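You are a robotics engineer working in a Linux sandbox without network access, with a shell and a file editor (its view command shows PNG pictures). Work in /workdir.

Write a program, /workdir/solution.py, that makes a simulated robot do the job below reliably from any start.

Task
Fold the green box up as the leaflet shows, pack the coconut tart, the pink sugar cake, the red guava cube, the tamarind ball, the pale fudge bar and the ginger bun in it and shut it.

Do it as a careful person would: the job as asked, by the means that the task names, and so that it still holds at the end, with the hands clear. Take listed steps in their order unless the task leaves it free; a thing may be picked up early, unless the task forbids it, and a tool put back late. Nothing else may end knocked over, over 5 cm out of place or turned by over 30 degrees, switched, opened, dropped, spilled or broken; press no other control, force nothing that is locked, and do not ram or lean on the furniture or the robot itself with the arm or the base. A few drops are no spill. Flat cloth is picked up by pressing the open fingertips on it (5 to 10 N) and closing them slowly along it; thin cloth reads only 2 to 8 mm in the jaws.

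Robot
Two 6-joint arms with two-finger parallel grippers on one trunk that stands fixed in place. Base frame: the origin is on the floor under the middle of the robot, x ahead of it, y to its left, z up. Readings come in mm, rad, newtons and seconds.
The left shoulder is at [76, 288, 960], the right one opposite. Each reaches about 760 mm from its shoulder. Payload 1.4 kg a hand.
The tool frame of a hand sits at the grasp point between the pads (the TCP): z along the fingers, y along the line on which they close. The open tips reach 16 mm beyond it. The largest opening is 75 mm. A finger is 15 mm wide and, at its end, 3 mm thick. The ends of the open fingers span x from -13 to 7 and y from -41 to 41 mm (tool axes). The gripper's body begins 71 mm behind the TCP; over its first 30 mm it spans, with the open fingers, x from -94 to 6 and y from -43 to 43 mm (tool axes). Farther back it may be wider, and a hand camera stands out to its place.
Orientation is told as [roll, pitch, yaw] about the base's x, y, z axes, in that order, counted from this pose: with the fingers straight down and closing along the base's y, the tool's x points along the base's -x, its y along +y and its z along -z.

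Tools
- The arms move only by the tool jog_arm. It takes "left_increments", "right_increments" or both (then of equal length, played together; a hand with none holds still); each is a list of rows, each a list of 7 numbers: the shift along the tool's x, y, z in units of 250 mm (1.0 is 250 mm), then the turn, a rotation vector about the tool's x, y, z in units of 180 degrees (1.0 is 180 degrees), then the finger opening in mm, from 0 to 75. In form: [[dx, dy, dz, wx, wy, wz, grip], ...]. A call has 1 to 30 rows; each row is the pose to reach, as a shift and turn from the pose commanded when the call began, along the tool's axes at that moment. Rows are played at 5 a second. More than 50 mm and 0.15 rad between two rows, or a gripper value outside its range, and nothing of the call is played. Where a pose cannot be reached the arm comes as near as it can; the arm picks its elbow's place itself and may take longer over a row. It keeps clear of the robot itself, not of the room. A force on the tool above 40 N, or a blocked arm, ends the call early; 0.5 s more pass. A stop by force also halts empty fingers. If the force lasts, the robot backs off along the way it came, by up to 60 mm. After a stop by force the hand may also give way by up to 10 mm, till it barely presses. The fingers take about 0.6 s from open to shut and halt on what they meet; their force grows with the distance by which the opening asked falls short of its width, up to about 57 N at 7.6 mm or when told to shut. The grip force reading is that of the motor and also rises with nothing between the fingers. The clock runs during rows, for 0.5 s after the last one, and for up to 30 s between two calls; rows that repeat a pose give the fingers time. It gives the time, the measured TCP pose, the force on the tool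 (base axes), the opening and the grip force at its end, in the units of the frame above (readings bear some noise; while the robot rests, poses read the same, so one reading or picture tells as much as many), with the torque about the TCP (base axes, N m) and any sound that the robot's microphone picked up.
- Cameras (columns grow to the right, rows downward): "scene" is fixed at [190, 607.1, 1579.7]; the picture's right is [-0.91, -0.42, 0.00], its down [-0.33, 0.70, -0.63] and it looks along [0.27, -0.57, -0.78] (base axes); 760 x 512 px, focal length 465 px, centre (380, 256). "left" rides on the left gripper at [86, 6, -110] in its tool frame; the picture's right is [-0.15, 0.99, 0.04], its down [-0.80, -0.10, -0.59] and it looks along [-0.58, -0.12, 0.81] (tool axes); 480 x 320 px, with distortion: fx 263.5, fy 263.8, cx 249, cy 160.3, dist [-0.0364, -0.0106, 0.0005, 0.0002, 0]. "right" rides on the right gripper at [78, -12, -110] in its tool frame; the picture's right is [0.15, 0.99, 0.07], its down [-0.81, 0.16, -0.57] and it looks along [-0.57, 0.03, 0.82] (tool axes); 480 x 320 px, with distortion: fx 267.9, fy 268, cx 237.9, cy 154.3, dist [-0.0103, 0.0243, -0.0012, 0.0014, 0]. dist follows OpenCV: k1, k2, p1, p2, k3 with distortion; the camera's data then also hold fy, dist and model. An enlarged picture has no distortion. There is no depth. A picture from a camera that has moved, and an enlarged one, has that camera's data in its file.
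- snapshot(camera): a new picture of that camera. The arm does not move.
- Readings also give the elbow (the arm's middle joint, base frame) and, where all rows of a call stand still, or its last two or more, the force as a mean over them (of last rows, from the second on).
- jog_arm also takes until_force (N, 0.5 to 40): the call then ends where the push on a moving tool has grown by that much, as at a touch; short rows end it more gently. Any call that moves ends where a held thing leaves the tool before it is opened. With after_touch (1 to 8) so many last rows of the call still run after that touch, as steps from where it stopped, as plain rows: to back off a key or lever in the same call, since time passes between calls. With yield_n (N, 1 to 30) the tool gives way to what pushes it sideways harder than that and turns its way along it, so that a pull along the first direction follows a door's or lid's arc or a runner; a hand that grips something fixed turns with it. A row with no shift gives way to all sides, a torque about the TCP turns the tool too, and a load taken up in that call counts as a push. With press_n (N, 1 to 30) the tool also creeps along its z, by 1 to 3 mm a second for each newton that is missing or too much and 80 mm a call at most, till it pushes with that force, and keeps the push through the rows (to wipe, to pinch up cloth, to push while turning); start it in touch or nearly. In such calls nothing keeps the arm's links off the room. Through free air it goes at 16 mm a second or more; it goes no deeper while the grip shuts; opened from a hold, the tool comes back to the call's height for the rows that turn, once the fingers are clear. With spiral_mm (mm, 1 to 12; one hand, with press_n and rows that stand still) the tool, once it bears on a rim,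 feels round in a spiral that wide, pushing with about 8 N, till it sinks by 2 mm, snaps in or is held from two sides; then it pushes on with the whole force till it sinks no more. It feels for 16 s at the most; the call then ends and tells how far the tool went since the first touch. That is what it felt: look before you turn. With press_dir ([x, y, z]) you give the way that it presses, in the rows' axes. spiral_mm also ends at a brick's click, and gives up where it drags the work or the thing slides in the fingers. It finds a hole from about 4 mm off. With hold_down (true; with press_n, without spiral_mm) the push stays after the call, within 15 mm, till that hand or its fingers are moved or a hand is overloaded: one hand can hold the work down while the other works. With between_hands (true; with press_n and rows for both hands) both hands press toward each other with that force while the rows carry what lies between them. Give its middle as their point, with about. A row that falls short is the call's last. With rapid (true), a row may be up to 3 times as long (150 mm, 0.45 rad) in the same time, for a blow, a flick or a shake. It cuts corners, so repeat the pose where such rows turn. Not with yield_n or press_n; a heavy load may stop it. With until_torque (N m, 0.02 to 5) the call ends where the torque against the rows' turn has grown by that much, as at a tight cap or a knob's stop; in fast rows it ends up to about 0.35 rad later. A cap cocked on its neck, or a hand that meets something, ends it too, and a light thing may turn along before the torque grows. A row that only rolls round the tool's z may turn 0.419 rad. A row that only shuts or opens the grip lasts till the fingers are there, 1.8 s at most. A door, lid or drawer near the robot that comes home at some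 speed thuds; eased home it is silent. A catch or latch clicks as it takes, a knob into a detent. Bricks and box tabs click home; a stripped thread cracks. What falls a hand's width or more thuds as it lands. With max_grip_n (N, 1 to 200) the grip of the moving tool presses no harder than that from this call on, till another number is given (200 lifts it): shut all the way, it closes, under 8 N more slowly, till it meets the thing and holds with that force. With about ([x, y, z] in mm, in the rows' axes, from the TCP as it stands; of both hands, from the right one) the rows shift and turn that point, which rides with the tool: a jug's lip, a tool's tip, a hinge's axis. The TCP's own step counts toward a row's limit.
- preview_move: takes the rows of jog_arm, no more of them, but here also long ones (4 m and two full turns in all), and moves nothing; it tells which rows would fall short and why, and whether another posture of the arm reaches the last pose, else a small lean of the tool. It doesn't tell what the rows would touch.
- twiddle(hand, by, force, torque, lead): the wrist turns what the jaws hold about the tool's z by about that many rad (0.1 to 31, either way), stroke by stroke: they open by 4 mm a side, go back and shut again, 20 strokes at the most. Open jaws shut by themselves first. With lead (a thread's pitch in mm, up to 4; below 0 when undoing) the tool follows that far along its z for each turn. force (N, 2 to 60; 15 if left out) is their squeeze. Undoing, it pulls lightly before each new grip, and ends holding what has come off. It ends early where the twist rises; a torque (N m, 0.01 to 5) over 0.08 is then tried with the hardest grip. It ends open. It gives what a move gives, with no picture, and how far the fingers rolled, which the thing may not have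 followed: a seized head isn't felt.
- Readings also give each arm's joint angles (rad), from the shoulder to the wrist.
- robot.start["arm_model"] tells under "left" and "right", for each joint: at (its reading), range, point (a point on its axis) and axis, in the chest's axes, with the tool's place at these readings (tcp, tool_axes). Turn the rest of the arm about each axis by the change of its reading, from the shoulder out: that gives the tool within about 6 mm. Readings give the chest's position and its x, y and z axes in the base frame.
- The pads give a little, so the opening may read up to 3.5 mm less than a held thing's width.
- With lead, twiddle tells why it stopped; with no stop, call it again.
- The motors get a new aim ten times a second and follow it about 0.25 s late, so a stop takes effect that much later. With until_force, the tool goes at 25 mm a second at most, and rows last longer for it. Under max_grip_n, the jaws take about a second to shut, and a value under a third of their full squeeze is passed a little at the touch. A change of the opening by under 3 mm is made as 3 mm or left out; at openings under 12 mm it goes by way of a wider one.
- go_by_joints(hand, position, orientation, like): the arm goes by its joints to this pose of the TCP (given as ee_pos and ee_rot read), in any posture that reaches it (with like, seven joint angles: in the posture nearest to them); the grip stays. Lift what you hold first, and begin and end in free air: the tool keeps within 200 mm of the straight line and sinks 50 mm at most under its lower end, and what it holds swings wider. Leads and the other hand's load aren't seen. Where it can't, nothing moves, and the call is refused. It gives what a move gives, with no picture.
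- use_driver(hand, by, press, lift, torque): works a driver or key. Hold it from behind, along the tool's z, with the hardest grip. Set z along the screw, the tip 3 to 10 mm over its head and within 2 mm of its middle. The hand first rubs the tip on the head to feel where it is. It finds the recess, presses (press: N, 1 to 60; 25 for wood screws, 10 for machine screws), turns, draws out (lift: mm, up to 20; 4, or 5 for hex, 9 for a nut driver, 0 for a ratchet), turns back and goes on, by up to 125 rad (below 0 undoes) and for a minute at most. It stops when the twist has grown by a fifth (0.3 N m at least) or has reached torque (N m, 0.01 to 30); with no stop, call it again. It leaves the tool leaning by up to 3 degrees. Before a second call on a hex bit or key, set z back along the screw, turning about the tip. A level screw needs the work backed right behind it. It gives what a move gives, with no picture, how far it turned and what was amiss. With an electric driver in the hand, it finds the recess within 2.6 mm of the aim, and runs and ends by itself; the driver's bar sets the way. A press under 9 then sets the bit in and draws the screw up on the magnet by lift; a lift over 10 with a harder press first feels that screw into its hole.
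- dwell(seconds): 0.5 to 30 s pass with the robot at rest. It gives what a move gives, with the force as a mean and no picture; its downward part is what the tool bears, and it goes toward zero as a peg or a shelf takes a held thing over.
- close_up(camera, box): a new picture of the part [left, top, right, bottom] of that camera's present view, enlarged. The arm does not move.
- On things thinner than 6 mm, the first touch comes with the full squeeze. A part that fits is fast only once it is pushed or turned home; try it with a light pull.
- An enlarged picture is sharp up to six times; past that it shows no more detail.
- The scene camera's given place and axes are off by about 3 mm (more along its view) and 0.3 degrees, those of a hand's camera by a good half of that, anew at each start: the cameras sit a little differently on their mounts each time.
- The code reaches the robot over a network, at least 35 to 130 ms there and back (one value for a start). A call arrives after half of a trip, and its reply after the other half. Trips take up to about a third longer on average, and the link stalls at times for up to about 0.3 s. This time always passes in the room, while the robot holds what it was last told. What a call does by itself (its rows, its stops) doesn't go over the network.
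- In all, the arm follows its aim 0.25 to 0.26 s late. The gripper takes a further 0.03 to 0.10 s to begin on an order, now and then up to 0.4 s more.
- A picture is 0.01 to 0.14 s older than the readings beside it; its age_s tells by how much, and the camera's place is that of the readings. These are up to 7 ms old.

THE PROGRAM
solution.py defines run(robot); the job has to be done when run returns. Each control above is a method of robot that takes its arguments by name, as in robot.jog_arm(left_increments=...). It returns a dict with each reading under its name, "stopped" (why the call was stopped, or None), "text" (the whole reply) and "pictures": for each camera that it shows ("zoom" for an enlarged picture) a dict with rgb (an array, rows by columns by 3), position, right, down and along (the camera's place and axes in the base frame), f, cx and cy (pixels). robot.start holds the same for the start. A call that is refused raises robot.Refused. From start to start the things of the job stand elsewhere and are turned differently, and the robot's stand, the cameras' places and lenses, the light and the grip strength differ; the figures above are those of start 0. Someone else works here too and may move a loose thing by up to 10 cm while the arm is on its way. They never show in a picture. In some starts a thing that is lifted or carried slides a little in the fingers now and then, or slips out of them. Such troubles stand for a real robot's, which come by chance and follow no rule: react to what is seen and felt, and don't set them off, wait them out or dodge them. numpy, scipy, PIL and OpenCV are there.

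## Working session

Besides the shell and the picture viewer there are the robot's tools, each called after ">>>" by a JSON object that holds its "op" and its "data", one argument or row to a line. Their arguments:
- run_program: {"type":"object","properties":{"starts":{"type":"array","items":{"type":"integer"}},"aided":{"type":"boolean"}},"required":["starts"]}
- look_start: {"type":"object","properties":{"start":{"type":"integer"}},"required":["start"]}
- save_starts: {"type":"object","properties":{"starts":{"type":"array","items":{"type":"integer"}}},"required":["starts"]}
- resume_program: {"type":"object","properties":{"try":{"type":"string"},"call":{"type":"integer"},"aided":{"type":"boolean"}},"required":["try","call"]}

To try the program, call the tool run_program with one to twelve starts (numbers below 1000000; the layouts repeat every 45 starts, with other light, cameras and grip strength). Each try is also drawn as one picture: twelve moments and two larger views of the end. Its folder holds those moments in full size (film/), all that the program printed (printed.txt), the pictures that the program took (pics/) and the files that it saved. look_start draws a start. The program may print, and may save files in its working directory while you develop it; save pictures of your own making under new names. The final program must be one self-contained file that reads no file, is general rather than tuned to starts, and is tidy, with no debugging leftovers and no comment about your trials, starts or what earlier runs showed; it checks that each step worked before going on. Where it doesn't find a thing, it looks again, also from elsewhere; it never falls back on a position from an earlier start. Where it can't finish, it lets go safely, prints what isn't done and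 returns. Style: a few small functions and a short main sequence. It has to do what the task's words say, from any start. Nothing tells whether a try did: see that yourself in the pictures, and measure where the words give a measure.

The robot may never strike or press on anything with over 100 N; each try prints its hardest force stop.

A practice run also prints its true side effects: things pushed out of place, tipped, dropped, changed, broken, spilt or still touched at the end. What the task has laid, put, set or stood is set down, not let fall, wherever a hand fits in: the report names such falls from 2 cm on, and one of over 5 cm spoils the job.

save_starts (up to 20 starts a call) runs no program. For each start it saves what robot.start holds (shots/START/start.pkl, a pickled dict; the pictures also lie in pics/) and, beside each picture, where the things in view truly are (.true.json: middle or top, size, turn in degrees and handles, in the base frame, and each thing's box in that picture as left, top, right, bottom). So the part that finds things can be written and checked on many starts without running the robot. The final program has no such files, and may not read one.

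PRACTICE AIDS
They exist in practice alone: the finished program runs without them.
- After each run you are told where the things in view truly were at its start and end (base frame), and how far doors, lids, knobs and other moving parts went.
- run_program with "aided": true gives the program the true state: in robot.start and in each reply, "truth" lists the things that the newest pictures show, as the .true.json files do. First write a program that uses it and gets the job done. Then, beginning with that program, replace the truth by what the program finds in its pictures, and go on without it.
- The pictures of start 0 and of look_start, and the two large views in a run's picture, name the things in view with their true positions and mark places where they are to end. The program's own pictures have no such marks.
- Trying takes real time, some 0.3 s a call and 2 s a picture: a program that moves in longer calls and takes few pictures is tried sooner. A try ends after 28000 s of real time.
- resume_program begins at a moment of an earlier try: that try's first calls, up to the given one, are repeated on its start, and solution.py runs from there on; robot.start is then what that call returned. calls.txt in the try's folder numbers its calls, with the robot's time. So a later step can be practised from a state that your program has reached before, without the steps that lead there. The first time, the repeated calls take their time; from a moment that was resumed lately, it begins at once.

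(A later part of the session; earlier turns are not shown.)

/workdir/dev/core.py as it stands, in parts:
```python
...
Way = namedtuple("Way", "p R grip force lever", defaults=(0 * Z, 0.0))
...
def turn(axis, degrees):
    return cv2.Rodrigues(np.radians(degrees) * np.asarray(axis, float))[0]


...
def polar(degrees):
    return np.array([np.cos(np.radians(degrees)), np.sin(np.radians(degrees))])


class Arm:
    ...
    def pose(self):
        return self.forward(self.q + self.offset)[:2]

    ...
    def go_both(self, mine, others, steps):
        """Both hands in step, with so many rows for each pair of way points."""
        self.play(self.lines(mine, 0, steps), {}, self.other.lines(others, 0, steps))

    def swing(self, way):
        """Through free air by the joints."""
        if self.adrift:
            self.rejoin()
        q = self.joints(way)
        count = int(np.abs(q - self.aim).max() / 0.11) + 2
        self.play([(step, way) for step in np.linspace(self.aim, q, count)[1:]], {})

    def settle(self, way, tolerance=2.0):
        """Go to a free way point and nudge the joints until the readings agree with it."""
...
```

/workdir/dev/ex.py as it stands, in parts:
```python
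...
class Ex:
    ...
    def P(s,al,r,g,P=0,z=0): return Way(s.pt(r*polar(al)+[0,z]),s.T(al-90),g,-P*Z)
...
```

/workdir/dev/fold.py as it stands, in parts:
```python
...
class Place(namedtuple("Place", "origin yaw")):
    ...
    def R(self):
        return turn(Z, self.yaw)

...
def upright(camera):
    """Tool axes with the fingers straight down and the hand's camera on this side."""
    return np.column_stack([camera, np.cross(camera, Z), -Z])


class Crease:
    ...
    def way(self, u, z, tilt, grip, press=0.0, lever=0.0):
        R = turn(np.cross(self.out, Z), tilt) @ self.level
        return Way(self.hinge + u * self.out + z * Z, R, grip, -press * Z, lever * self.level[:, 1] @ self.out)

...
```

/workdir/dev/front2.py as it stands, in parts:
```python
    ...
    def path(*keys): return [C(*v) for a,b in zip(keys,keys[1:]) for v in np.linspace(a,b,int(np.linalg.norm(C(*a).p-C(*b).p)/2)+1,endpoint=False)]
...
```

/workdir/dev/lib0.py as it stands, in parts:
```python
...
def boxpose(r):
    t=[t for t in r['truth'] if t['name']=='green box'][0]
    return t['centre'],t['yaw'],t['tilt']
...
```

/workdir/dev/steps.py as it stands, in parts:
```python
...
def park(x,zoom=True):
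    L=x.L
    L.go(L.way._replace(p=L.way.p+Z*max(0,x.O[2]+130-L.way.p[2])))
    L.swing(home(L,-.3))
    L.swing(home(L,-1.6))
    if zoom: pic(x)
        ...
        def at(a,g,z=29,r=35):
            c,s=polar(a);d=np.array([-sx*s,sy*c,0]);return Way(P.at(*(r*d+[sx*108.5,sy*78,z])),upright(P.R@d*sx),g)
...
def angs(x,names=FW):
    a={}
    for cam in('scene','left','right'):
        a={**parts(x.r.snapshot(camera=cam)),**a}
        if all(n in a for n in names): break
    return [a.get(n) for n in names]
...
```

```bash
cd /workdir && for f in front1 front2 back1 wings2 pack1 close1 tuck1 lower1; do echo "#### $f"; cat dev/$f.py; done
```

```text
#### front1
import sys,os
sys.path.insert(0,'/workdir/dev')
from steps import *
def push(x,arm,steps,f,cap):
    for tag,way,n in steps:
        for k in range(3):
            arm.go(way._replace(force=f*n),speed=60)
            err=(way.p-arm.pose()[0])@n;f=float(np.clip(f+.17*err,0,cap))
            if err<7: break
        x.st('%s k%d f%.1f'%(tag,k,f),*FW[:4],h='right')
    return f
def run(robot):
    x=Ex(robot);L,R=x.L,x.R;unpark(x);P=x.look()
    c=Crease(P,(-106.5,35),-X,Y);rest=81
    L.swing(c.pinch(rest,100,45));L.settle(c.pinch(rest,55,45),3);L.go(c.pinch(rest,16,45));grip(L,0)
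    w=c.pinch(90,16);L.go(w,pitched(P,w,8),pitched(P,w,19),speed=60)
    def F(u,z,t=50,g=0):
        Rr=lean(P.yaw+80,t,-1);return Way(P.at(-30,-81.5-u,z)-Rr[:,1]*np.sign(Rr[2,1])*g/2,Rr,g)
    N=lambda a:P.R@[0,-polar(a+90)[0],polar(a+90)[1]]
    def C(h,h2,h3,t=50,g=0):
        e=42.5*polar(h)+7.3*polar(h+h2)+41*polar(h+h2+h3)+[0,1.5]
        a=max(h+h2+h3,105-t);p=e-18*polar(a)+4*polar(a-90)
        return (h,h2,h3),F(*p,t,g),N(h+h2+h3)
    R.swing(F(150,60));R.settle(F(110,25),4);R.go(C(26,7,6)[1],speed=60)
    L.go(pitched(P,w,8),c.pinch(rest,16)._replace(force=-3*Z),speed=40);x.st('down',*FW,h='right')
    f=push(x,R,[C(h,7,6) for h in(35,47,59,70)],3,8)
    R.go(R.way,wait=6);x.st('held',*FW,h='right');x.st('L')
    R.go(C(50,2,2)[1],F(85,35),speed=60)
    grip(L,45);L.go(c.pinch(rest,100,45));print(angs(x),x.look())
#### front2
import sys,os
sys.path.insert(0,'/workdir/dev')
from steps import *
def run(robot):
    x=Ex(robot);L,R=x.L,x.R;P=x.look();brief(x,'right',FW[:3])
    def F(u,z,t=50,g=40):
        Rr=lean(P.yaw+88,t,-1);return Way(P.at(-10,-81.5-u,z)-Rr[:,1]*np.sign(Rr[2,1])*g/2,Rr,g,0*Z,np.sign(Rr[2,1])*g/2)
    N=lambda a:P.R@[0,-polar(a+90)[0],polar(a+90)[1]]
    def C(h,h2,h3,t=50):
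        e=42.5*polar(h)+7.3*polar(h+h2)+41*polar(h+h2+h3)+[0,1.5]
        a=max(h+h2+h3,105-t);p=e-14*polar(a)+3*polar(a-90)
        return F(*p,t)._replace(force=N(h+h2+h3))
    def path(*keys): return [C(*v) for a,b in zip(keys,keys[1:]) for v in np.linspace(a,b,int(np.linalg.norm(C(*a).p-C(*b).p)/2)+1,endpoint=False)]
    H=lambda z,f=0:Way(P.at(0,35,z),turn(P.R@X,-15)@upright(P.R@-X),0,-f*Z)
    L.swing(H(100));L.settle(H(18),4);L.go(H(3),H(3,20),speed=30)
    R.swing(F(95,45));R.settle(F(82,42),4);R.go(C(33,2,2)._replace(force=0*Z),speed=50)
    try: follow(R,path((33,2,2,50),(65,6,5,45),(91,7,6,36),(93,50,10,33),(93,92,10,32),(93,92,40,31)),1.5,15)
    except Trouble as e: print(e)
    x.st('L');print(angs(x),x.look())
#### back1
import sys,os
sys.path.insert(0,'/workdir/dev')
from steps import *
def run(robot):
    x=Ex(robot);L,R=x.L,x.R
    if robot.start['t']>0:
        w=R.way._replace(force=0*Z);R.go(w);R.go(w._replace(grip=12),speed=999);R.go(w._replace(grip=45),speed=12,max_grip_n=200);x.st('open',*FW[:3],h='right')
        w=R.way;R.go(w._replace(p=w.p-70*w.R[:,2]),w._replace(p=w.p+[-40,-300,120]))
    print(angs(x));P=x.look();print(P)
    L.swing(hold(P,0,110,45));L.settle(hold(P,0,58,45),3);L.go(hold(P,0,18,45));grip(L,0);x.st('grip',*FW[:3])
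    Q=Place(np.array([385,165,P.origin[2]]),0)
    L.go(hold(P,0,up=3),hold(Q,0,up=3),speed=80)
    a=most(L,lambda a:hold(Q,a+3),range(90,50,-2))
    L.go(*(hold(Q,b) for b in np.linspace(0,a,9)),wait=4);R.swing(prop(Q,47,back=90));R.settle(prop(Q,47),3);x.st(a,'back wall','lid')
    L.go(*(hold(Q,b) for b in np.linspace(a,.58*a,4)));x.st('back','back wall','lid')
    grip(L,45);L.go(hold(Q,.58*a,70,45));x.st('off','back wall','lid')
    park(x)
#### wings2
import sys,os
sys.path.insert(0,'/workdir/dev')
from steps import *
LID=('back wall','lid','lid flap','left lid wing','right lid wing')
def run(robot):
    x=Ex(robot);L,R=x.L,x.R;unpark(x);Q=x.look()
    if robot.start['t']==0: R.swing(prop(Q,47))
    for n,top,cx in(('right lid wing',92,430),('left lid wing',92,390),('lid flap',140,390)):
        rest=raise_(x,n,22);over(x,n,rest,None,Place(np.array([cx,*Q.origin[1:]]),0),top=top)
    c=cre(x.look(),'lid flap')
    L.go(c.straddle(48,20,70,z=60));L.settle(c.straddle(48,20,70,z=15),3)
    L.go(c.straddle(48,20,70),c.straddle(48,20,70,press=20),speed=30)
    L.go(c.straddle(48,20,21,press=20),speed=20,wait=6,max_grip_n=200);x.st('iron',*LID)
    L.go(c.straddle(48,20,70,press=20),speed=30);L.go(c.straddle(48,20,70),c.straddle(48,20,70,z=60))
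    P=x.look();c=cre(P,'lid flap')
    L.swing(c.pinch(100,100,45));L.settle(c.pinch(100,60,45),3);L.go(c.pinch(100,22,45));grip(L,0)
    R.go(prop(P,47,back=140))
    L.go(*(pitched(P,c.pinch(100,22),-a) for a in(15,30,40)),speed=80)
    P=Place(np.array([365,175,P.origin[2]]),0);c=cre(P,'lid flap');L.go(pitched(P,c.pinch(100,22),-40))
    grip(L,45);L.go(pitched(P,c.pinch(100,80,45),-40));print(angs(x,LID),x.look())
#### pack1
import sys,os,json
sys.path.insert(0,'/workdir/dev')
from steps import *
SW=('ginger bun','red guava cube','tamarind ball','pale fudge bar','pink sugar cake','coconut tart')
SLOT={'ginger bun':(0,38),'red guava cube':(58,35),'tamarind ball':(-58,35),'pale fudge bar':(56,-22),'pink sugar cake':(-56,-22),'coconut tart':(0,-22)}
def reachy(az,t): return turn(Z,az)@turn(Y,-t)@DOWN
def aim(a,p,azs,g,t0=0):
    rad=np.degrees(np.arctan2(*(p-a.points[0])[1::-1]));best=[]
    for az in range(-80,81,10):
        off=min(abs((az+rad-z+90)%180-90) for z in azs) if azs else 0
        for t in range(t0,43,3):
            w=Way(p,reachy(az+rad,t),g)
            if all(a.solve(w._replace(p=p+12*np.array([*polar(rad),0])+d)) is not None for d in(0*Z,-60*w.R[:,2]+25*Z)): best.append((t+.8*off+.05*abs(az),az,t,w));break
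    b=min(best,key=lambda v:v[0]);print('aim',b[1:3],end=' ');return b[-1],b[2]
def run(robot):
    x=Ex(robot);L,R=x.L,x.R;L.go(L.way._replace(p=L.way.p+20*Z));park(x,False);P=x.look()
    T0={t['name']:t for t in json.load(open('/workdir/shots/0/pics/000_scene.true.json'))['things']}
    def tr(n):
        t=[t for t in robot.snapshot(camera='right').get('truth',[]) if t['name']==n];return (P.R.T@(t[0]['centre']-P.origin)).round() if t else None,t and t[0]['tilt']
    for n in SW:
        t=T0[n];c=np.array(t['centre'])+[-3,12,0];rnd=t['size'][0]==t['size'][1]
        _,t0=aim(R,P.at(*SLOT[n],10),[],0)
        w,t0=aim(R,c,[] if rnd else [t['yaw']]+[t['yaw']+90]*(t['size'][0]<42),t['size'][0]+20,t0);w=w._replace(p=c+(c[2]-741)/polar(t0)[0]*w.R[:,2]);up=lambda w,d,z=0:w._replace(p=w.p-d*w.R[:,2]+z*Z)
        R.swing(up(w,60,25));R.settle(up(w,32),3);R.settle(w,3);grip(R,0,3,1.6);print(n,R.width,R.squeeze,end=' ');wd=R.width
        h=R.pose()[0][2]-t['foot_top_z'][0]
        w=w._replace(grip=0);R.go(up(w,0,15),up(w,60,25),speed=80);print(R.width,R.squeeze,end=' ')
        q,_=aim(R,P.at(*SLOT[n],3+h),[],0,t0)
        q=q._replace(p=q.p+10*q.R[:,2]*[1,1,0]+4*Z)
        R.swing(up(q,25,55));R.settle(up(q,0,30),3);R.settle(q,3);print(R.width,end=' ')
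        grip(R,wd+10);R.go(up(R.way,30,10),up(R.way,60,40));print(tr(n))
    R.swing(Way(P.at(0,-220,150),lean(P.yaw+80,48,-1),0));pic(x);print(x.look())
#### close1
import sys,os
sys.path.insert(0,'/workdir/dev')
from steps import *
LID=('back wall','lid','lid flap','left lid wing')
def run(robot):
    x=Ex(robot);L,R=x.L,x.R;P=x.look();c=cre(P,'lid flap')
    if robot.start['t']==0: R.swing(prop(P,47));L.swing(c.straddle(48,20,70,z=60))
    L.go(c.straddle(48,20,70,z=60));L.settle(c.straddle(48,20,70,z=15),3)
    L.go(c.straddle(48,20,70),c.straddle(48,20,70,press=20),speed=30);x.st('pin',*LID)
    for w in(50,40,30,22):
        L.go(c.straddle(48,20,w,press=20),speed=20,wait=.4+5*(w==22),max_grip_n=200);x.st(w,*LID)
    L.go(c.straddle(48,20,70,press=20),speed=30);L.go(c.straddle(48,20,70),c.straddle(48,20,70,z=60));x.st('off',*LID)
    P=x.look();c=cre(P,'lid flap')
    L.swing(c.pinch(100,100,45));L.settle(c.pinch(100,60,45),3);L.go(c.pinch(100,22,45));grip(L,0)
    R.go(prop(P,47,back=140))
    L.go(*(pitched(P,c.pinch(100,22),-a) for a in(15,30,40)),speed=80)
    grip(L,45);L.go(pitched(P,c.pinch(100,80,45),-40));print(angs(x,LID));P=x.look()
    def K(b,l,t,off=0,f=0,dr=0):
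        d=max(0,109-t-b-l);c,s=27*polar(d)
        y,z=[81.5,1.5]+43.5*polar(b)+(154-c+dr)*polar(b+l)+(4+s+off)*polar(b+l-90)
        return Way(P.at(0,y,z),P.R@turn(X,-t)@turn(Y,-15-max(0,t)/3)@upright(-X),0,f*P.R@[0,*polar(b+l+90+d)])
    def st(t): x.st(t,*LID,cam='right');[print(l) for l in L.reply['text'].split('\n') if 'heard' in l]
    W=lambda y,z,f=0:Way(P.at(0,y,z),lean(P.yaw+80,48,-1),0,f*P.R@Y)
    R.swing(W(-130,90));R.settle(W(-95,30),3);R.go(W(-82,30),speed=30)
    L.swing(K(50,0,0,dr=90));L.go(K(36,0,33,15,dr=70),K(36,0,33,15))
    L.go(*(K(*k,f=2*(k[0]>40)) for k in((38,0,33),(60,3,8),(75,5,-9),(88,8,-22),(88,28,-22),(88,45,-15),(86,62,0))),speed=80)
    for k in((84,74,10),(84,84,10),(86,88,10)):
        L.go(K(*k,f=2),speed=80);st(k)
    for f in(2,6,12):
        L.go(K(90,90,10,f=f),speed=30,wait=1);st(f)
    robot.snapshot(camera='left')
    L.go(K(90,90,10,20),K(90,90,10,120),speed=50);print(angs(x,LID));park(x)
#### tuck1
import sys,os
sys.path.insert(0,'/workdir/dev')
from steps import *
LID=('back wall','lid','lid flap','left lid wing')
def run(robot):
    x=Ex(robot);L,R=x.L,x.R;P=x.look()
    K=lambda *a,**k:lidway(P,*a,**k)
    def st(t,h='left'): x.st(t,*LID,cam='right',h=h);[print(l) for l in L.reply['text'].split('\n') if 'heard' in l]
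    W=lambda y,z,f=0:Way(P.at(0,y,z),lean(P.yaw+80,55,-1),0,f*P.R@Y)
    R.swing(W(-130,90));R.settle(W(-95,32),3);R.go(W(-82,32),speed=30)
    L.swing(K(50,0,0,dr=90));L.go(K(36,0,33,15,dr=70),K(36,0,33,15))
    L.go(*(K(*k,f=2*(k[0]>40)) for k in((38,0,33),(60,3,8),(75,5,-9),(88,8,-22),(88,28,-22),(88,45,-15),(86,62,0),(84,74,10),(85,79,20))),speed=80);st('on')
    P=x.look()
    R.go(W(-95,40));R.settle(W(-90,60),2)
    for y in(-70,-62,-55):
        R.go(W(y,60),speed=20,wait=.4);st(y,'right')
    L.go(K(88,84,20,f=2),speed=30);st('in')
    if ang(x,'lid')<78: return
    R.go(W(-110,55))
    for f in(2,6,14):
        L.go(K(90,90,20,f=f),speed=30,wait=1+10*(f>10));st(f)
    robot.snapshot(camera='left')
    for off in(0,5,10,20): L.go(K(90,90,20,off),speed=30,wait=1);st(off)
    L.go(K(90,90,10,120),speed=50);print(angs(x,LID));park(x)
#### lower1
import sys,os
sys.path.insert(0,'/workdir/dev')
from steps import *
LID=('back wall','lid','lid flap','left lid wing','right lid wing','left side','right side')
def run(robot):
    x=Ex(robot);L,R=x.L,x.R
    if robot.start['t']: L.read(robot.start);L.lose_track();print(L.q,L.pose()[0],angs(x,LID))
    unpark(x);Q=x.look()
    if robot.start['t']:
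      for n in('right lid wing','lid flap'):
        L.swing(cre(Q,n).pinch(90,90,75))
        if (ang(x,n) or 0)<75: rest=raise_(x,n,22);over(x,n,rest,None,Q,top=152)
    P=x.look();c=cre(P,'lid flap')
    if robot.start['t']==0: R.swing(prop(P,47))
    L.swing(c.pinch(89,100,45));L.settle(c.pinch(89,60,45),3);L.go(c.pinch(89,22,45));grip(L,0)
    R.go(prop(P,47,back=140))
    L.go(*(pitched(P,c.pinch(89,22),-a) for a in(15,30,45)),speed=80);x.st('up',*LID)
    grip(L,45);L.go(pitched(P,c.pinch(89,80,45),-45));print(angs(x,LID));P=x.look()
    def K(b,l,off=4,r=125,t=40,f=0):
        y,z=[81.5,1.5]+43.5*polar(b)+r*polar(b+l)+off*polar(b+l-90)
        return Way(P.at(0,y,z),P.R@turn(X,-t)@turn(Y,-15)@upright(-X),0,f*P.R@[0,*polar(b+l+90)])
    L.go(K(70,0,r=210,t=0),K(45,0,30,r=210),K(45,0,30))
    W=lambda z,g,f=0:Way(P.at(-20,-77.8,z),P.R@turn(Y,-30)@upright(-X),g,-f*Z)
    R.swing(W(90,40));R.settle(W(60,40),3);R.go(W(28,40));grip(R,0,25);x.st('hold',*LID,h='right')
    for b,l in((45,0),(60,3),(75,4),(88,6),(88,18),(88,28)):
        L.go(K(b,l,f=1.5),speed=80);x.st((b,l),*LID)
    grip(R,40);R.go(W(60,40),W(60,40)._replace(p=P.at(-20,-200,80)))
    for b,l in((88,40),(88,50),(86,62),(84,74),(84,84),(86,90)):
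        L.go(K(b,l,f=2),speed=60);x.st((b,l),*LID)
    for f in(2,6,12):
        L.go(K(90,90,f=f),speed=30,wait=1);x.st(f,*LID);print([l for l in L.reply['text'].split('\n') if 'heard' in l])
    robot.snapshot(camera='right')
    L.go(K(90,90,20),K(90,90,120),speed=50);print(angs(x,LID));park(x)
```

```bash
cd /workdir && for f in cal1 cal2 u top lib0; do echo "#### $f"; cat dev/$f.py; done; ls runs | tail -5; ls runs/090_start0
```

```text
#### cal1
from u import *
import lib0,pickle
from lib0 import rz,rod,ori,Kin,joints,logR
from scipy.optimize import least_squares
from scipy.ndimage import map_coordinates,gaussian_filter1d
np.set_printoptions(linewidth=200,suppress=True,precision=1)
HALF=[(0,-171.8),(40.7,-171.8),(42.5,-174.7),(73.5,-174.7),(75.3,-171.8),(100,-171.8),(103,-125),(106.5,-124.6),(106.5,-78),(109.3,-78),(109.3,-133.3),(137.2,-133.3),(147.2,-113.5),(147.2,-78),(149,-78),(149,79.5),(147.2,79.5),(147.2,109.5),(137.2,129.2),(109.3,129.2),(109.3,79.5),(106.2,82),(106.2,126),(102.5,126),(102.5,131.8),(109,134),(115,138),(124,148.5),(136.6,169.7),(136.6,257.7),(102.5,271.3),(102.5,277.6),(97,277.6),(85.2,312.3),(0,312.3)]
OUT=np.array(HALF+[(-x,y) for x,y in HALF[-2:0:-1]])
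def samples(step=5):
    P=[];T=[]
    for a,b in zip(OUT,np.roll(OUT,-1,0)):
        L=np.linalg.norm(b-a);t=(b-a)/L
        if L<9: continue
        for s in np.linspace(3,L-3,max(2,int(L/step))):
            p=a+t*s;n=np.array([t[1],-t[0]])
            if cv2.pointPolygonTest(OUT.astype(np.float32),tuple(p+n*8),True)>-6: continue
            P.append([*p,0]);T.append([*n,0])
    return np.array(P),np.array(T)
SP,SN=samples()
def green(rgb):
    f=rgb.astype(np.float32)+3
    lr=np.log(f[...,1]/f[...,0]);k=np.exp(np.median(lr[(lr<.25)&(f[...,1]>70)]))
    return cv2.GaussianBlur(f[...,1]-k*f[...,0],(0,0),.8)
def moved(c,x):
    d=dict(c);R=rod(x[3:]/200);d['position']=np.array(c['position'])+x[:3]
    for k in('right','down','along'):d[k]=R@np.array(c[k])
    return d
FING=np.array([(7,0,17),(-5,0,17),(7,3,17),(-5,3,17),(9,0,-55),(9,26,-50),(-90,26,-47),(-90,0,-47)])
def handmask(c,p,R,g=75):
    m=np.zeros(c['rgb'].shape[:2],np.uint8)
    for s in(1,-1):
        uv=proj(c,p+((FING+[0,g/2,0])*[1,s,1])@R.T);cv2.fillConvexPoly(m,cv2.convexHull(uv.astype(np.int32)),1)
    m[260:]=1
    return cv2.dilate(m,np.ones((15,15)))
def fit(c,P,N,mask):
    G=green(c['rgb']);x=np.zeros(6);mask=mask.copy();mask[:2]=mask[-2:]=1;mask[:,:2]=mask[:,-2:]=1
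    T=np.cross(N,[0,0,1])
    for w in(25,16,10,6,4,4):
        d=moved(c,x);uv=proj(d,P);t=proj(d,P+T)-uv;n=np.c_[t[:,1],-t[:,0]];n/=np.linalg.norm(n,axis=1)[:,None]
        n*=np.sign(((proj(d,P+N)-uv)*n).sum(1))[:,None]
        v=P-d['position'];front=(v@d['along'])/np.linalg.norm(v,axis=1)>.6
        s=np.arange(-w,w+.1,.25);q=uv[:,None]+s[None,:,None]*n[:,None]-.5
        prof=map_coordinates(G,[q[...,1],q[...,0]],order=1);bad=map_coordinates(mask,[q[...,1],q[...,0]],order=0,cval=1)
        g=-gaussian_filter1d(prof,3,axis=1,order=1)*4*(bad==0);k=g.argmax(1);st=g.max(1)
        ok=front&(st>4)&(k>1)&(k<len(s)-2)&(bad[:,len(s)//2-8:len(s)//2+8].max(1)==0)
        if ok.sum()<20: return None
        tgt=uv+s[k][:,None]*n
        f=lambda x:np.r_[((proj(moved(c,x),P[ok])-tgt[ok])*n[ok]).sum(1),x*.02]
        r=least_squares(f,x,loss='cauchy',f_scale=w/8);x=r.x
    return x,ok.sum(),np.median(np.abs(r.fun)),r.jac.T@r.jac,tgt[ok],P[ok],n[ok]
if __name__=='__main__':
  res={}
  for run in('006_start0','006_start2'):
    st,log=pickle.load(open(f'/workdir/runs/{run}/log.pkl','rb'));ims=[]
    for i,(h,cmd,r) in enumerate(log):
        if not r['pictures']: continue
        rd=log[i-1][2];c=r['pictures'][h]
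        try: O,yaw,_=lib0.boxpose(r)
        except: continue
        B=rz(yaw);O=np.array(O)+[0,0,1.5]
        p=np.array(rd[h+'_ee_pos']);R=ori(rd[h+'_ee_rot'])
        m=handmask(c,p,R)
        o=fit(c,O+SP@B.T,SN@B.T,m)
        if o is None: continue
        x=o[0];dR=rod(x[3:]/200);tip=p+16*R[:,2];dt=c['position']+x[:3]+dR@(tip-c['position'])-tip
        sd=np.sqrt(np.diag(np.linalg.inv(o[3])))*.5
        if sd.max()<2.5 and run[-1]=='0':print(h[0],o[1],round(o[2],2),sd.max().round(1),'tip',dt,'rot',np.degrees(x[3:]/200),'tool',R.T@dt,np.degrees(R.T@x[3:]/200))
        res.setdefault((run,h),[]).append(dict(c={k:v for k,v in c.items() if k!='rgb'},rd=rd,cmd=cmd,o=o,O=O,yaw=yaw))
        im=c['rgb'].copy();im[m>0]//=2
        for u in o[4]:cv2.circle(im,tuple(u.astype(int)),1,(255,0,0),-1)
        ims.append(im)
    if run[-1]=='0': save('/tmp/m.png',np.vstack([np.hstack(ims[k*12:k*12+4]) for k in range(3)]))
  pickle.dump(res,open('cal1.pkl','wb'))
#### cal2
from cal1 import *
res=pickle.load(open('cal1.pkl','rb'))
for (run,h),L in res.items():
    st=pickle.load(open(f'/workdir/shots/{run[-1]}/start.pkl','rb'));K=Kin(st,h)
    rows=[]
    for d in L:
        o=d['o'];sd=np.sqrt(np.diag(np.linalg.inv(o[3])))*.5
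        rr=((proj(moved(d['c'],o[0]),o[5])-o[4])*o[6]).sum(1)
        if sd.max()>5 or np.median(np.abs(rr))>.3: continue
        rd=d['rd'];p=np.array(rd[h+'_ee_pos']);R=ori(rd[h+'_ee_rot']);q=joints(rd,h)
        qc=K.ik(*d['cmd'],q)[0]
        _,_,J,P,A=K.fk(q,True);c=d['c']['position']
        Jc=np.vstack([np.cross(A,c-P).T,A.T*200])
        M=np.zeros((6,6));M[:3,:3]=R;M[3:,3:]=R
        com=[(P[1]+P[2])/2,(P[2]+P[3])/2,P[3],p+R@[-44,0,-160],p+R@[-40,0,-90]];ms=[1.4,1,.3,.4,.7];first=[1,2,2,3,5]
        tau=np.array([sum(np.cross(cm-P[j],[0,0,-9.81*m/1000])@A[j] for cm,m,f in zip(com,ms,first) if j<=f) for j in range(6)])
        Wm=np.zeros((6,4));Wm[:3,:3]=np.eye(3);Wm[:,3]=np.r_[np.cross([0,0,1],c-d['O'])/200,0,0,1]
        tip=p+16*R[:,2]
        rows.append(dict(off=Jc/1000,mount=M,sag=Jc*tau/1000,play=Jc*np.tanh(tau/.03)/1000,dirn=Jc*np.tanh((qc-q)/.006)/1000,world=Wm,y=o[0],H=np.linalg.inv(np.linalg.inv(o[3])*.5+np.eye(6)*.1),arm=tip-c))
    print(run,h,len(rows))
    pri=dict(off=40,mount=1.5,sag=10,play=10,dirn=10,world=.7)
    for keys in(['off','mount','world'],['off','mount','world','sag'],['off','mount','world','play'],['off','mount','world','dirn'],['off','mount','world','sag','play','dirn']):
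        As=[np.hstack([r[k] for k in keys]) for r in rows];pr=np.concatenate([[pri[k]]*rows[0][k].shape[1] for k in keys])
        w=np.ones(len(rows))
        for it in range(8):
            x=np.linalg.solve(sum(ww*a.T@r['H']@a for a,r,ww in zip(As,rows,w))+np.diag(pr**-2.),sum(ww*a.T@r['H']@r['y'] for a,r,ww in zip(As,rows,w)))
            e=[r['y']-a@x for a,r in zip(As,rows)];chi=np.array([ee@r['H']@ee for ee,r in zip(e,rows)]);w=1/(1+chi/20)
        te=np.array([ee[:3]+np.cross(ee[3:]/200,r['arm']) for ee,r in zip(e,rows)])
        print('  ',keys[3:],'chi',np.median(chi).round(1),'tip',np.median(np.abs(te),0),x[:12],x[16:])
#### u
import json,glob,numpy as np,cv2
def load(p):
    p=p.replace('.png','').replace('.json','')
    c=json.load(open(p+'.json')); c['rgb']=cv2.imread(p+'.png')[...,::-1].copy(); return c
def proj(c,P):
    P=np.asarray(P,float)-np.array(c['position'])
    x=P@np.array(c['right']);y=P@np.array(c['down']);z=P@np.array(c['along'])
    x=x/z;y=y/z
    if c.get('dist') is not None:
        k1,k2,p1,p2,k3=c['dist'];r=x*x+y*y;k=1+k1*r+k2*r*r+k3*r**3
        x,y=x*k+2*p1*x*y+p2*(r+2*x*x),y*k+p1*(r+2*y*y)+2*p2*x*y
    return np.stack([c['cx']+c['f']*x,c['cy']+c.get('fy',c['f'])*y],-1)
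def ray(c,uv):
    uv=np.asarray(uv,float).reshape(-1,2)
    K=np.array([[c['f'],0,c['cx']],[0,c.get('fy',c['f']),c['cy']],[0,0,1]])
    n=cv2.undistortPoints(uv[:,None],K,np.array(c.get('dist') or [0]*5,float))[:,0]
    d=n[:,:1]*np.array(c['right'])+n[:,1:]*np.array(c['down'])+np.array(c['along'])
    return d/np.linalg.norm(d,axis=1,keepdims=True)
def mosaic(cs,P):
    acc=np.zeros(P.shape[:2]+(3,));w=np.zeros(P.shape[:2])
    for c in cs:
        uv=proj(c,P).astype(np.float32)-0.5;h,ww=c['rgb'].shape[:2]
        m=(uv[...,0]>1)&(uv[...,0]<ww-2)&(uv[...,1]>1)&(uv[...,1]<h-2)
        acc+=cv2.remap(c['rgb'],uv[...,0],uv[...,1],cv2.INTER_CUBIC)*m[...,None];w+=m
    return (acc/np.maximum(w,1)[...,None]).astype(np.uint8)
def save(p,im): cv2.imwrite(p,im[...,::-1] if im.ndim==3 else im)
#### top
from u import *
ims=[]
for i in range(20):
    c=load(f'/workdir/shots/{i}/pics/000_scene.png')
    T={t['name']:t for t in json.load(open(f'/workdir/shots/{i}/pics/000_scene.true.json'))['things']}
    z=T['green box']['foot_top_z'][0]
    s=3.5
    Y,X=np.meshgrid(np.arange(700,-650,-s),np.arange(900,0,-s))
    im=mosaic([c],np.stack([X,Y,X*0+z],-1)).copy()
    f=lambda x,y:(int((700-y)/s),int((900-x)/s))
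    for y in(300,-300): cv2.circle(im,f(60,y),int(500/s),(255,255,0),1)
    for x in range(100,900,100):
        for y in range(-600,700,100): cv2.circle(im,f(x,y),2 if (x,y)==(400,0) else 0,(255,0,0),2 if y==0 else 1)
    cv2.putText(im,str(i),(5,20),0,.7,(255,0,0),2)
    ims.append(im)
save('/tmp/m.png',np.vstack([np.hstack(ims[k*5:k*5+5]) for k in range(4)]))
#### lib0
import numpy as np, cv2, time, pickle, os
from scipy.spatial.transform import Rotation as Rot
DOWN=np.diag([-1.,1.,-1.])
def ori(rpy): return Rot.from_euler('xyz',rpy).as_matrix()@DOWN
def rpy(R): return Rot.from_matrix(R@DOWN).as_euler('xyz')
def rx(a): return Rot.from_euler('x',a,degrees=True).as_matrix()
def ry(a): return Rot.from_euler('y',a,degrees=True).as_matrix()
def rz(a): return Rot.from_euler('z',a,degrees=True).as_matrix()
def proj(c,P):
    P=np.asarray(P,float)-np.array(c['position'])
    z=P@np.array(c['along'])
    return np.stack([c['cx']+c['f']*(P@np.array(c['right']))/z,c['cy']+c['f']*(P@np.array(c['down']))/z],-1)
class Bot:
    def __init__(s,robot):
        s.r=robot; s.last=robot.start
        s.cmd={h:(np.array(s.last[h+'_ee_pos']),ori(s.last[h+'_ee_rot'])) for h in('left','right')}
        s.grip={h:75 for h in s.cmd}
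        s.scene=robot.start['pictures'].get('scene')
    def meas(s,h): return np.array(s.last[h+'_ee_pos']),ori(s.last[h+'_ee_rot'])
    def move(s,step=40,astep=.14,hold=0,**kw):
        T={h:kw.pop(h) for h in('left','right') if h in kw}
        n=1
        for h,(p,R,g) in T.items():
            p0,R0=s.cmd[h]
            n=max(n,int(np.ceil(np.linalg.norm(p-p0)/step)),int(np.ceil(Rot.from_matrix(R0.T@R).magnitude()/astep)))
        path={}
        for h,(p,R,g) in T.items():
            p0,R0=s.cmd[h];w=Rot.from_matrix(R0.T@R).as_rotvec()
            path[h]=[(p0+(np.array(p)-p0)*t,R0@Rot.from_rotvec(w*t).as_matrix(),g) for t in list(np.arange(1,n+1)/n)+[1]*hold]
        return s.play(path,**kw)
    def play(s,path,**kw):
        n=len(next(iter(path.values())))
        for i in range(0,n,30):
            a={}
            for h,L in path.items():
                p0,R0=s.cmd[h]
                a[h+'_increments']=[[*map(float,R0.T@(p-p0)/250),*map(float,Rot.from_matrix(R0.T@R).as_rotvec()/np.pi),float(g)] for p,R,g in L[i:i+30]]
                s.cmd[h]=L[i:i+30][-1][:2]
            s.last=s.r.jog_arm(**a,**kw)
            if s.last['stopped']: print('STOP',s.last['stopped']); break
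        return s.last
    def show(s,h,tag=''):
        p,R=s.meas(h);p0,R0=s.cmd[h]
        print(tag,h,'t',s.last['t'],'cmd',p0.round(1),'err',(p-p0).round(1),np.degrees(Rot.from_matrix(R@R0.T).as_rotvec()).round(1),'F',s.last[h+'_force'],s.last[h+'_gripper_width'])
    def zoom(s,P,w=126):
        u,v=proj(s.scene,P);h=w*512/760
        u=np.clip(u,w/2,760-w/2);v=np.clip(v,h/2,512-h/2)
        return s.r.close_up(camera='scene',box=[int(u-w/2),int(v-h/2),int(u+w/2),int(v+h/2)])
def parts(r):
    return {t['name'][10:]:t['now'] for t in r.get('truth',[]) if 'now' in t}
def boxpose(r):
    t=[t for t in r['truth'] if t['name']=='green box'][0]
    return t['centre'],t['yaw'],t['tilt']
def rod(w):
    return cv2.Rodrigues(np.asarray(w,float))[0]
def logR(R): return Rot.from_matrix(R).as_rotvec()
class Kin:
    def __init__(s,start,h):
        m=start['arm_model'][h];k=[0,1,3,4,5,6]
        o=np.array(start['chest position'])
        s.at=np.array(m['at'])[k];s.rng=np.array(m['range'])[k]
        s.pt=np.array(m['point'])[k]+o;s.ax=np.array(m['axis'])[k];s.ax/=np.linalg.norm(s.ax,axis=1)[:,None]
        s.tcp=np.array(m['tcp'])+o;s.R=Rot.from_matrix(np.array(m['tool_axes']).T).as_matrix()
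    def fk(s,q,full=False):
        R=np.eye(3);t=np.zeros(3);A=[];P=[]
        for a,p,d in zip(s.ax,s.pt,q-s.at):
            A.append(R@a);P.append(R@p+t)
            r=rod(a*d);t=t+R@(p-r@p);R=R@r
        p=R@s.tcp+t;A=np.array(A);P=np.array(P)
        J=np.vstack([np.cross(A,p-P).T,A.T])
        return (p,R@s.R,J,P,A) if full else (p,R@s.R,J)
    def ik(s,p,R,q):
        q=np.array(q,float)
        for i in range(60):
            p0,R0,J=s.fk(q);e=np.r_[p-p0,200*logR(R@R0.T)];J[3:]*=200
            if np.abs(e).max()<.01:break
            d=np.linalg.solve(J.T@J+10*np.eye(6),J.T@e);q=np.clip(q+d*min(1,.4/np.abs(d).max()),*s.rng.T)
        return q,np.abs(e).max()
def joints(r,h): return np.array(r[h+'_joint angles'])[[0,1,3,4,5,6]]
086_start0
087_start0
088_start0
089_start0
090_start0
calls.txt
film
film.png
pics
printed.txt
solution.py
```

```bash
cd /workdir && for d in runs/07[0-9]* runs/08[0-4]*; do echo "== $d $(grep -c 'W(y,60)' $d/solution.py)"; tail -n 7 $d/printed.txt | cut -c1-220; done
```

```text
== runs/070_start0 0
2 [ -5.3 -39.3  39.1] e [-5.3  4.2 -9.9] [1.1 1.7 0.3] F [0. 1. 4.] 0.0 43.1 [35.9, 5.0, 88.8, 84.0, 89.4] [   4. -269.    6.] 4.0 3
[]
6 [-15.9 -33.4  24. ] e [-15.9  10.1 -25. ] [3.4 3.7 1.4] F [0. 1. 2.] 0.0 43.6 [35.9, 5.0, 88.8, 84.0, 89.4] [   4. -269.    6.] 4.0 3
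[]
12 [-36.5 -21.2   3.5] e [-36.5  22.3 -45.5] [7.  7.6 2.2] F [0. 0. 3.] 0.0 43.9 [35.9, 5.0, 88.8, 84.0, 89.4] [   4. -269.    6.] 4.0 3
[]
[38.3, 5.0, 88.8, 84.0, 89.4]
== runs/071_start0 0
(84, 74) [ -7.9 -20.2  84. ] e [-7.9 -1.1 -7.6] [ 0.3  1.8 -0.3] F [-1.  2.  2.] 0.0 43.8 [45.6, 0.8, None, 84.0, 89.4] [  3. -31.  77.] -1.0 69
(84, 84) [-10.  -24.4  63.2] e [-10.    1.2  -9.4] [ 0.5  2.3 -0.1] F [2. 2. 2.] 0.0 43.4 [45.5, 0.8, None, 84.0, 89.4] [  3. -33.  78.] -2.0 71
(86, 90) [ -8.4 -26.   46.4] e [ -8.4   3.9 -10.5] [1.  2.1 0.2] F [1. 2. 3.] 0.0 44.3 [45.4, 0.8, None, 84.0, 89.4] [  3. -31.  78.] -2.0 69
2 [ -6.9 -29.4  38.4] e [ -6.9   4.1 -10.6] [1.4 1.5 0.5] F [1. 2. 1.] 0.0 44.0 [45.3, 0.8, None, 84.0, 89.4] [  3. -31.  78.] -1.0 69
6 [-15.4 -23.6  25.5] e [-15.4   9.9 -23.5] [3.  3.5 1.5] F [0. 0. 3.] 0.0 43.3 [45.3, 0.8, None, 84.0, 89.4] [  3. -27.  76.] -1.0 66
12 [-34.8 -10.8   3.5] e [-34.8  22.7 -45.5] [7.2 7.5 2. ] F [-0.  0.  2.] 0.0 43.4 [44.9, 0.8, None, 84.0, 89.4] [  2. -21.  71.] 0.0 59
[45.1, 1.1, 89.0, 84.0, 89.4]
== runs/072_start0 0
(84, 74, 10) [ -5.8 -28.3  93.5] e [-5.8  1.9 -2.6] [ 1.1  1.3 -0.1] F [ 6. -2. -1.] 0.0 44.1 [90.6, 64.1, 88.8, 87.0, 89.4] [ -2. -10.   2.] 1.0 0
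(84, 84, 10) [ -3.9 -36.2  71.3] e [-3.9  1.2 -3.7] [0.5 1.1 0. ] F [-1.  1.  4.] 0.0 43.5 [90.6, 75.6, 88.8, 87.2, 89.4] [ -1. -10.   2.] 1.0 0
(86, 90, 10) [ -3.7 -36.   69.8] e [-3.7  5.9 12.1] [0.5 1.1 0.2] F [-1.  4. 17.] 0.0 43.6 [90.6, 75.7, 88.7, 87.2, 89.4] [ -1. -10.   2.] 1.0 0
2 [ -4.9 -36.5  68.6] e [-4.9  9.  19.6] [ 0.7  1.2 -0. ] F [-3.  6. 24.] 0.0 43.8 [90.6, 75.7, 88.7, 87.2, 89.4] [ -1. -10.   2.] 1.0 0
6 [ -5.3 -36.1  67.1] e [-5.3  9.4 18.1] [1.  1.3 0.1] F [-5.  6. 27.] 0.0 44.0 [90.6, 75.8, 88.8, 87.2, 89.4] [ -1. -10.   2.] 1.0 0
12 [ -7.8 -35.   62.7] e [-7.8 10.5 13.7] [1.3 1.9 0. ] F [-4.  6. 33.] 0.0 43.6 [90.6, 76.1, 89.1, 87.2, 89.4] [ -1. -10.   2.] 1.0 0
[47.5, 41.6, 89.2, 84.2, 89.4]
== runs/073_start0 0
(84, 74, 10) [ -6.9 -28.   91. ] e [-6.9  2.2 -5.1] [0.9 1.3 0. ] F [ 6. -2.  0.] 0.0 40.9 [90.6, 65.7, 99.3, 87.0] [-1. -6.  2.] 0.0 0
(84, 84, 10) [ -4.1 -35.5  71. ] e [-4.1  1.9 -4.1] [ 0.4  1.1 -0. ] F [ 1. -0.  4.] 0.0 41.0 [90.6, 76.1, 99.2, 87.2] [ 1. -6.  2.] 0.0 0
(86, 88, 10) [ -3.9 -38.2  57.5] e [-3.9  3.2 -4.7] [ 0.4  1.1 -0.1] F [1. 1. 4.] 0.0 41.4 [90.6, 83.2, 99.1, 87.3] [ 1. -6.  2.] 0.0 0
2 [ -4.4 -38.9  43.4] e [-4.4  6.6 -5.6] [1.  0.9 0.2] F [-0.  1.  4.] 0.0 41.2 [90.6, 90.3, 99.1, 87.4] [ 1. -6.  2.] 0.0 0
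6 [ -4.9 -38.6  39.3] e [-4.9  6.9 -9.7] [1.4 1.  0.3] F [2. 1. 7.] 0.0 41.7 [90.6, 92.1, 99.1, 87.5] [ 1. -6.  2.] 0.0 0
12 [ -5.4 -38.4  38.7] e [ -5.4   7.1 -10.3] [1.5 1.  0.2] F [ 2.  1. 17.] 0.0 41.1 [90.6, 92.1, 99.4, 87.5] [ 1. -6.  2.] 0.0 0
[50.4, 53.0, 99.1, 84.3]
== runs/074_start0 0
6 [ 18.2 -53.3  70. ] e [18.2 -7.8 21. ] [-2.5 -3.9  0.2] F [-2.  4. 20.] 0.0 43.9 [90.5, 75.8, 88.5, 87.2] [ 28. -27.   2.] -1.0 0
14 [ 13.9 -51.4  62.6] e [13.9 -5.9 13.6] [-2.1 -3.   0.2] F [-4.  3. 27.] 0.0 44.2 [90.3, 76.3, 88.5, 87.2] [ 28. -27.   2.] -1.0 0
0 [ 19.9 -55.   72.5] e [19.9 -9.5 23.5] [-3.1 -4.5  0.1] F [-2.  3.  4.] 0.0 43.9 [90.4, 76.2, 88.7, 87.2] [ 28. -27.   2.] -1.0 0
5 [ 19.  -54.   71.2] e [19.  -8.5 17.2] [-2.8 -4.3  0.1] F [-1.  2.  8.] 0.0 43.2 [90.4, 76.2, 88.7, 87.2] [ 28. -27.   2.] -1.0 0
10 [ 19.  -54.   71.2] e [19.  -8.5 12.2] [-2.8 -4.3  0.1] F [-0.  1.  6.] 0.0 43.5 [90.4, 76.2, 88.7, 87.1] [ 28. -27.   2.] -1.0 0
20 [  4.9 -46.   73.6] e [ 4.9 -0.5  4.6] [-0.5 -1.2  0.3] F [ 1.  0. -4.] 0.0 43.8 [90.0, 75.4, 88.6, 87.1] [ 20. -25.   2.] -2.0 0
[66.4, 54.7, 88.6, 84.2]
== runs/075_start0 1
6 [ -5.3 -38.8  39.6] e [-5.3  6.7 -9.4] [1.5 1.2 0.4] F [1. 1. 8.] 0.0 43.2 [90.6, 91.9, 89.6, 87.5] [1. 2. 2.] 1.0 0
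14 [ -5.8 -39.   38.7] e [ -5.8   6.5 -10.3] [1.6 1.2 0.3] F [-2.  1. 18.] 0.0 43.7 [90.6, 91.9, 89.1, 87.5] [1. 2. 2.] 1.0 0
0 [ -0.3 -45.   47.5] e [-0.3  0.5 -1.5] [ 0.2 -0.1 -0.1] F [ 0.  1. -4.] 0.0 43.6 [89.3, 90.9, 89.1, 87.4] [2. 1. 2.] 1.0 0
5 [  1.2 -46.2  53.5] e [ 1.2 -0.7 -0.5] [-0.1 -0.3 -0.2] F [-0.  0. -4.] 0.0 43.9 [87.5, 89.8, 89.1, 87.3] [2. 1. 2.] 1.0 0
10 [  1.4 -45.9  59.4] e [ 1.4 -0.4  0.4] [-0.  -0.4 -0.1] F [ 1.  1. -4.] 0.0 44.0 [86.6, 88.1, 89.4, 87.3] [2. 1. 2.] 1.0 0
20 [  1.8 -45.7  69.3] e [ 1.8 -0.2  0.3] [-0.1 -0.3  0. ] F [-1.  0. -3.] 0.0 43.7 [86.1, 84.2, 90.1, 87.2] [2. 1. 2.] 1.0 0
[50.9, 54.9, 89.7, 84.3]
== runs/076_start0 0
  File "/workdir/dev/fold.py", line 85, in catch
    edge, top = width * polar(rest)
                        ~~~~~^^^^^^
  File "/workdir/dev/core.py", line 38, in polar
    return np.array([np.cos(np.radians(degrees)), np.sin(np.radians(degrees))])
                            ~~~~~~~~~~^^^^^^^^^
TypeError: loop of ufunc does not support argument 0 of type NoneType which has no callable radians method
== runs/077_start0 0
  File "/workdir/dev/fold.py", line 83, in catch
    edge, top = width * polar(rest)
                        ~~~~~^^^^^^
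  File "/workdir/dev/core.py", line 38, in polar
    return np.array([np.cos(np.radians(degrees)), np.sin(np.radians(degrees))])
                            ~~~~~~~~~~^^^^^^^^^
TypeError: loop of ufunc does not support argument 0 of type NoneType which has no callable radians method
== runs/078_start0 0
shut w65.1 S13 e -2 -1 -3 r 0 2 1 F -4 -1 21 | 0.5
-2 w65.1 S12 e -5 -1 -4 r -1 1 1 F -7 0 21 | 2.5
0 w64.9 S12 e -4 -1 -3 r 0 1 1 F -7 0 19 | 6.3
2 w64.9 S11 e -4 -1 -4 r -1 1 1 F -7 0 20 | 9.9
4 w64.7 S9 e -4 -1 -4 r -1 2 1 F -7 -1 20 | 14.2
6 w59.2 S0 e -1 -1 -4 r -1 1 1 F -6 0 20 | 0.1
8 w42.7 S0 e 9 0 -5 r 0 -1 2 F -3 0 17 | 0.1
== runs/079_start0 0
-7  0  6  6  13  |  62.9/0  0.2  0.1 25.1/0
-7  0  6  -6  13  |  63.1/0  0.2  0.2 16.3/0
-7  0  -6  6  13  |  63.6/0  0.2  0.2 24.4/0
-7  0  -6  -6  13  |  63.4/0  0.2  0.1 27.7/0
-7  0  0  0  8  |  63.4/0  0.2  0.1 25.3/0
-7  0  0  0  20  |  63.4/0  0.2  0.1 25.3/0
-10  0  0  0  13  |  63.6/0  0.1  0.1 0.0/14
== runs/080_start0 0
  File "/workdir/dev/fold.py", line 90, in catch
    edge, top = width * polar(rest)
                        ~~~~~^^^^^^
  File "/workdir/dev/core.py", line 38, in polar
    return np.array([np.cos(np.radians(degrees)), np.sin(np.radians(degrees))])
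                            ~~~~~~~~~~^^^^^^^^^
TypeError: loop of ufunc does not support argument 0 of type NoneType which has no callable radians method
== runs/081_start0 0
  File "/workdir/dev/fold.py", line 90, in catch
    edge, top = width * polar(rest)
                        ~~~~~^^^^^^
  File "/workdir/dev/core.py", line 38, in polar
    return np.array([np.cos(np.radians(degrees)), np.sin(np.radians(degrees))])
                            ~~~~~~~~~~^^^^^^^^^
TypeError: loop of ufunc does not support argument 0 of type NoneType which has no callable radians method
== runs/082_start0 0
    ~~~~~~~~~^^^^^^^^^^^^^^^^^^^^^^^^^^^^^^^^^^^^^^^^^^^
  File "/workdir/dev/ex.py", line 11, in play
    try: _play(s,*a)
         ~~~~~^^^^^^
  File "/workdir/dev/core.py", line 163, in play
    raise Trouble(reply["stopped"] or [l for l in reply["text"].split("\n") if "out of reach" in l][0])
core.Trouble: left hand out of reach, approached as far as the arm can: row 1 (row 1: the arm would meet the robot's body; short by 7.0 mm and 0.017 rad)
== runs/083_start0 0
shut w69.3 S16 18.1 | top w42.7 S10 43.1 | est 24 rest 21.5
shut w67.3 S16 21.5 | top w36.5 S10 46.8 | est 22 rest 24.6
r 21.284998923509583
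lid flap 140 138.4
off 82.3
iron [-29.6 235.5   1. ] e [-4.6 -3.9 -5.6] [-1.8  0.8  0.2] F [ 2.  2. 24.] 20.2 0.1 [None, 0.3, 167.0, 50.0, None] [-0. 23. 59.] -1.0 44
[36.1, 0.1, 98.3, 50.0, 51.1] Place(origin=array([365. , 171. , 736.3]), yaw=0.0)
== runs/084_start0 0
    ~~~~~~~~~^^^^^^^^^^^^^^^^^^^^^^^^^^^^^^^^^^^^^^^^^^^
  File "/workdir/dev/ex.py", line 11, in play
    try: _play(s,*a)
         ~~~~~^^^^^^
  File "/workdir/dev/core.py", line 183, in play
    raise Trouble(reply["stopped"] or [l for l in reply["text"].split("\n") if "out of reach" in l][0])
core.Trouble: right hand out of reach, approached as far as the arm can: row 1 (row 1: the arm would meet the other arm; short by 9.0 mm and 0.017 rad)
```

```bash
cd /workdir && cp solution.py dev/phase2b.py && cat > solution.py <<'EOF'
import sys,os
sys.path.insert(0,'/workdir/dev')
from steps import *
LID=('back wall','lid','left lid wing','right lid wing')
def run(robot):
    x=Ex(robot);L,R=x.L,x.R;P=x.look()
    def st(t):
        Q=x.look();print(t,angs(x,LID),Q.origin[:2].round(),Q.yaw,boxpose(robot.snapshot(camera='scene'))[2])
    b0,l0=[v or d for v,d in zip(angs(x,LID[:2]),(48,26))];print(P,b0,l0)
    def T(side,b,l,out=0,f=0,dn=0,tau=21):
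        y,z=[81.5,1.5]+43.5*polar(b)+85*polar(b+l)+38*polar(b+l+90)
        return Way(P.at(side*(101+out+(21-tau)*.75),y,z),P.R@turn(X,-np.interp(b+l,[100,170],[50,25]))@turn(Y,tau*side)@upright(Y),0,P.R@[-side*f,0,-dn])
    for a,sd in((L,1),(R,-1)):
        a.swing(T(sd,b0,l0,70));a.settle(T(sd,b0,l0,38),3)
    keys=[(b0,l0,28,0,0,21),(b0+3,l0+3,0,8,0,21),(72,36,0,8,1,21),(88,40,0,8,1,21),(90,59,0,8,1,21),(90,62,0,8,1,6),(90,86,0,8,2,6)]
    fix=np.zeros((2,3))
    for i,(a,b) in enumerate(zip(keys,keys[1:])):
        for k in np.linspace(a,b,5)[1:]:
            ws=[T(sd,*k) for sd in(1,-1)]
            L.go_both(*([w._replace(p=w.p+P.R@f)] for w,f in zip(ws,fix)),2)
            e=np.array([P.R.T@(w.p-h.pose()[0]) for w,h in zip(ws,(L,R))]);e0=e.round()
            e[:,0]=e[:,0].mean()
            if i<2: e[:,2]-=e[:,2].mean()
            fix+=.6*e
        print(*-e0,end=' ');st(b[1]);[robot.snapshot(camera=h) for h in('left','right')]
        if e0[0,0]-e0[1,0]>45: break
    L.go_both(*([h.way._replace(force=0*Z,p=h.pose()[0]+o*sd*P.R@X) for o in(0,30)] for h,sd in((L,1),(R,-1))),4);st('off')
    park(x);st('end')
EOF
python3 dev/dry.py 423 205 84 2>&1 | tail -8
```

```text
[ 0. -0. -0.] [ 0. -0.  0.] 36 [None, None, None, None] [423. 205.] 84.0 0
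[ 0. -0. -0.] [-0.  0.  0.] 40 [None, None, None, None] [423. 205.] 84.0 0
[0. 0. 0.] [-0.  0.  0.] 59 [None, None, None, None] [423. 205.] 84.0 0
[ 0. -0.  0.] [ 0. -0. -0.] 62 [None, None, None, None] [423. 205.] 84.0 0
[ 0. -0.  0.] [-0. -0. -0.] 86 [None, None, None, None] [423. 205.] 84.0 0
off [None, None, None, None] [423. 205.] 84.0 0
end [None, None, None, None] [423. 205.] 84.0 0
{'w': (263, 'run:20', [32.0, -187.0, 13.0], [-0.9, 0.1, -0.4], 36), 'z': (71, 'run:20', [32.0, -187.0, 13.0], [-0.9, 0.1, -0.4], 36), 'b': (157, 'run:20', [32.0, -187.0, 13.0], [-0.9, 0.1, -0.4], 36)}
```

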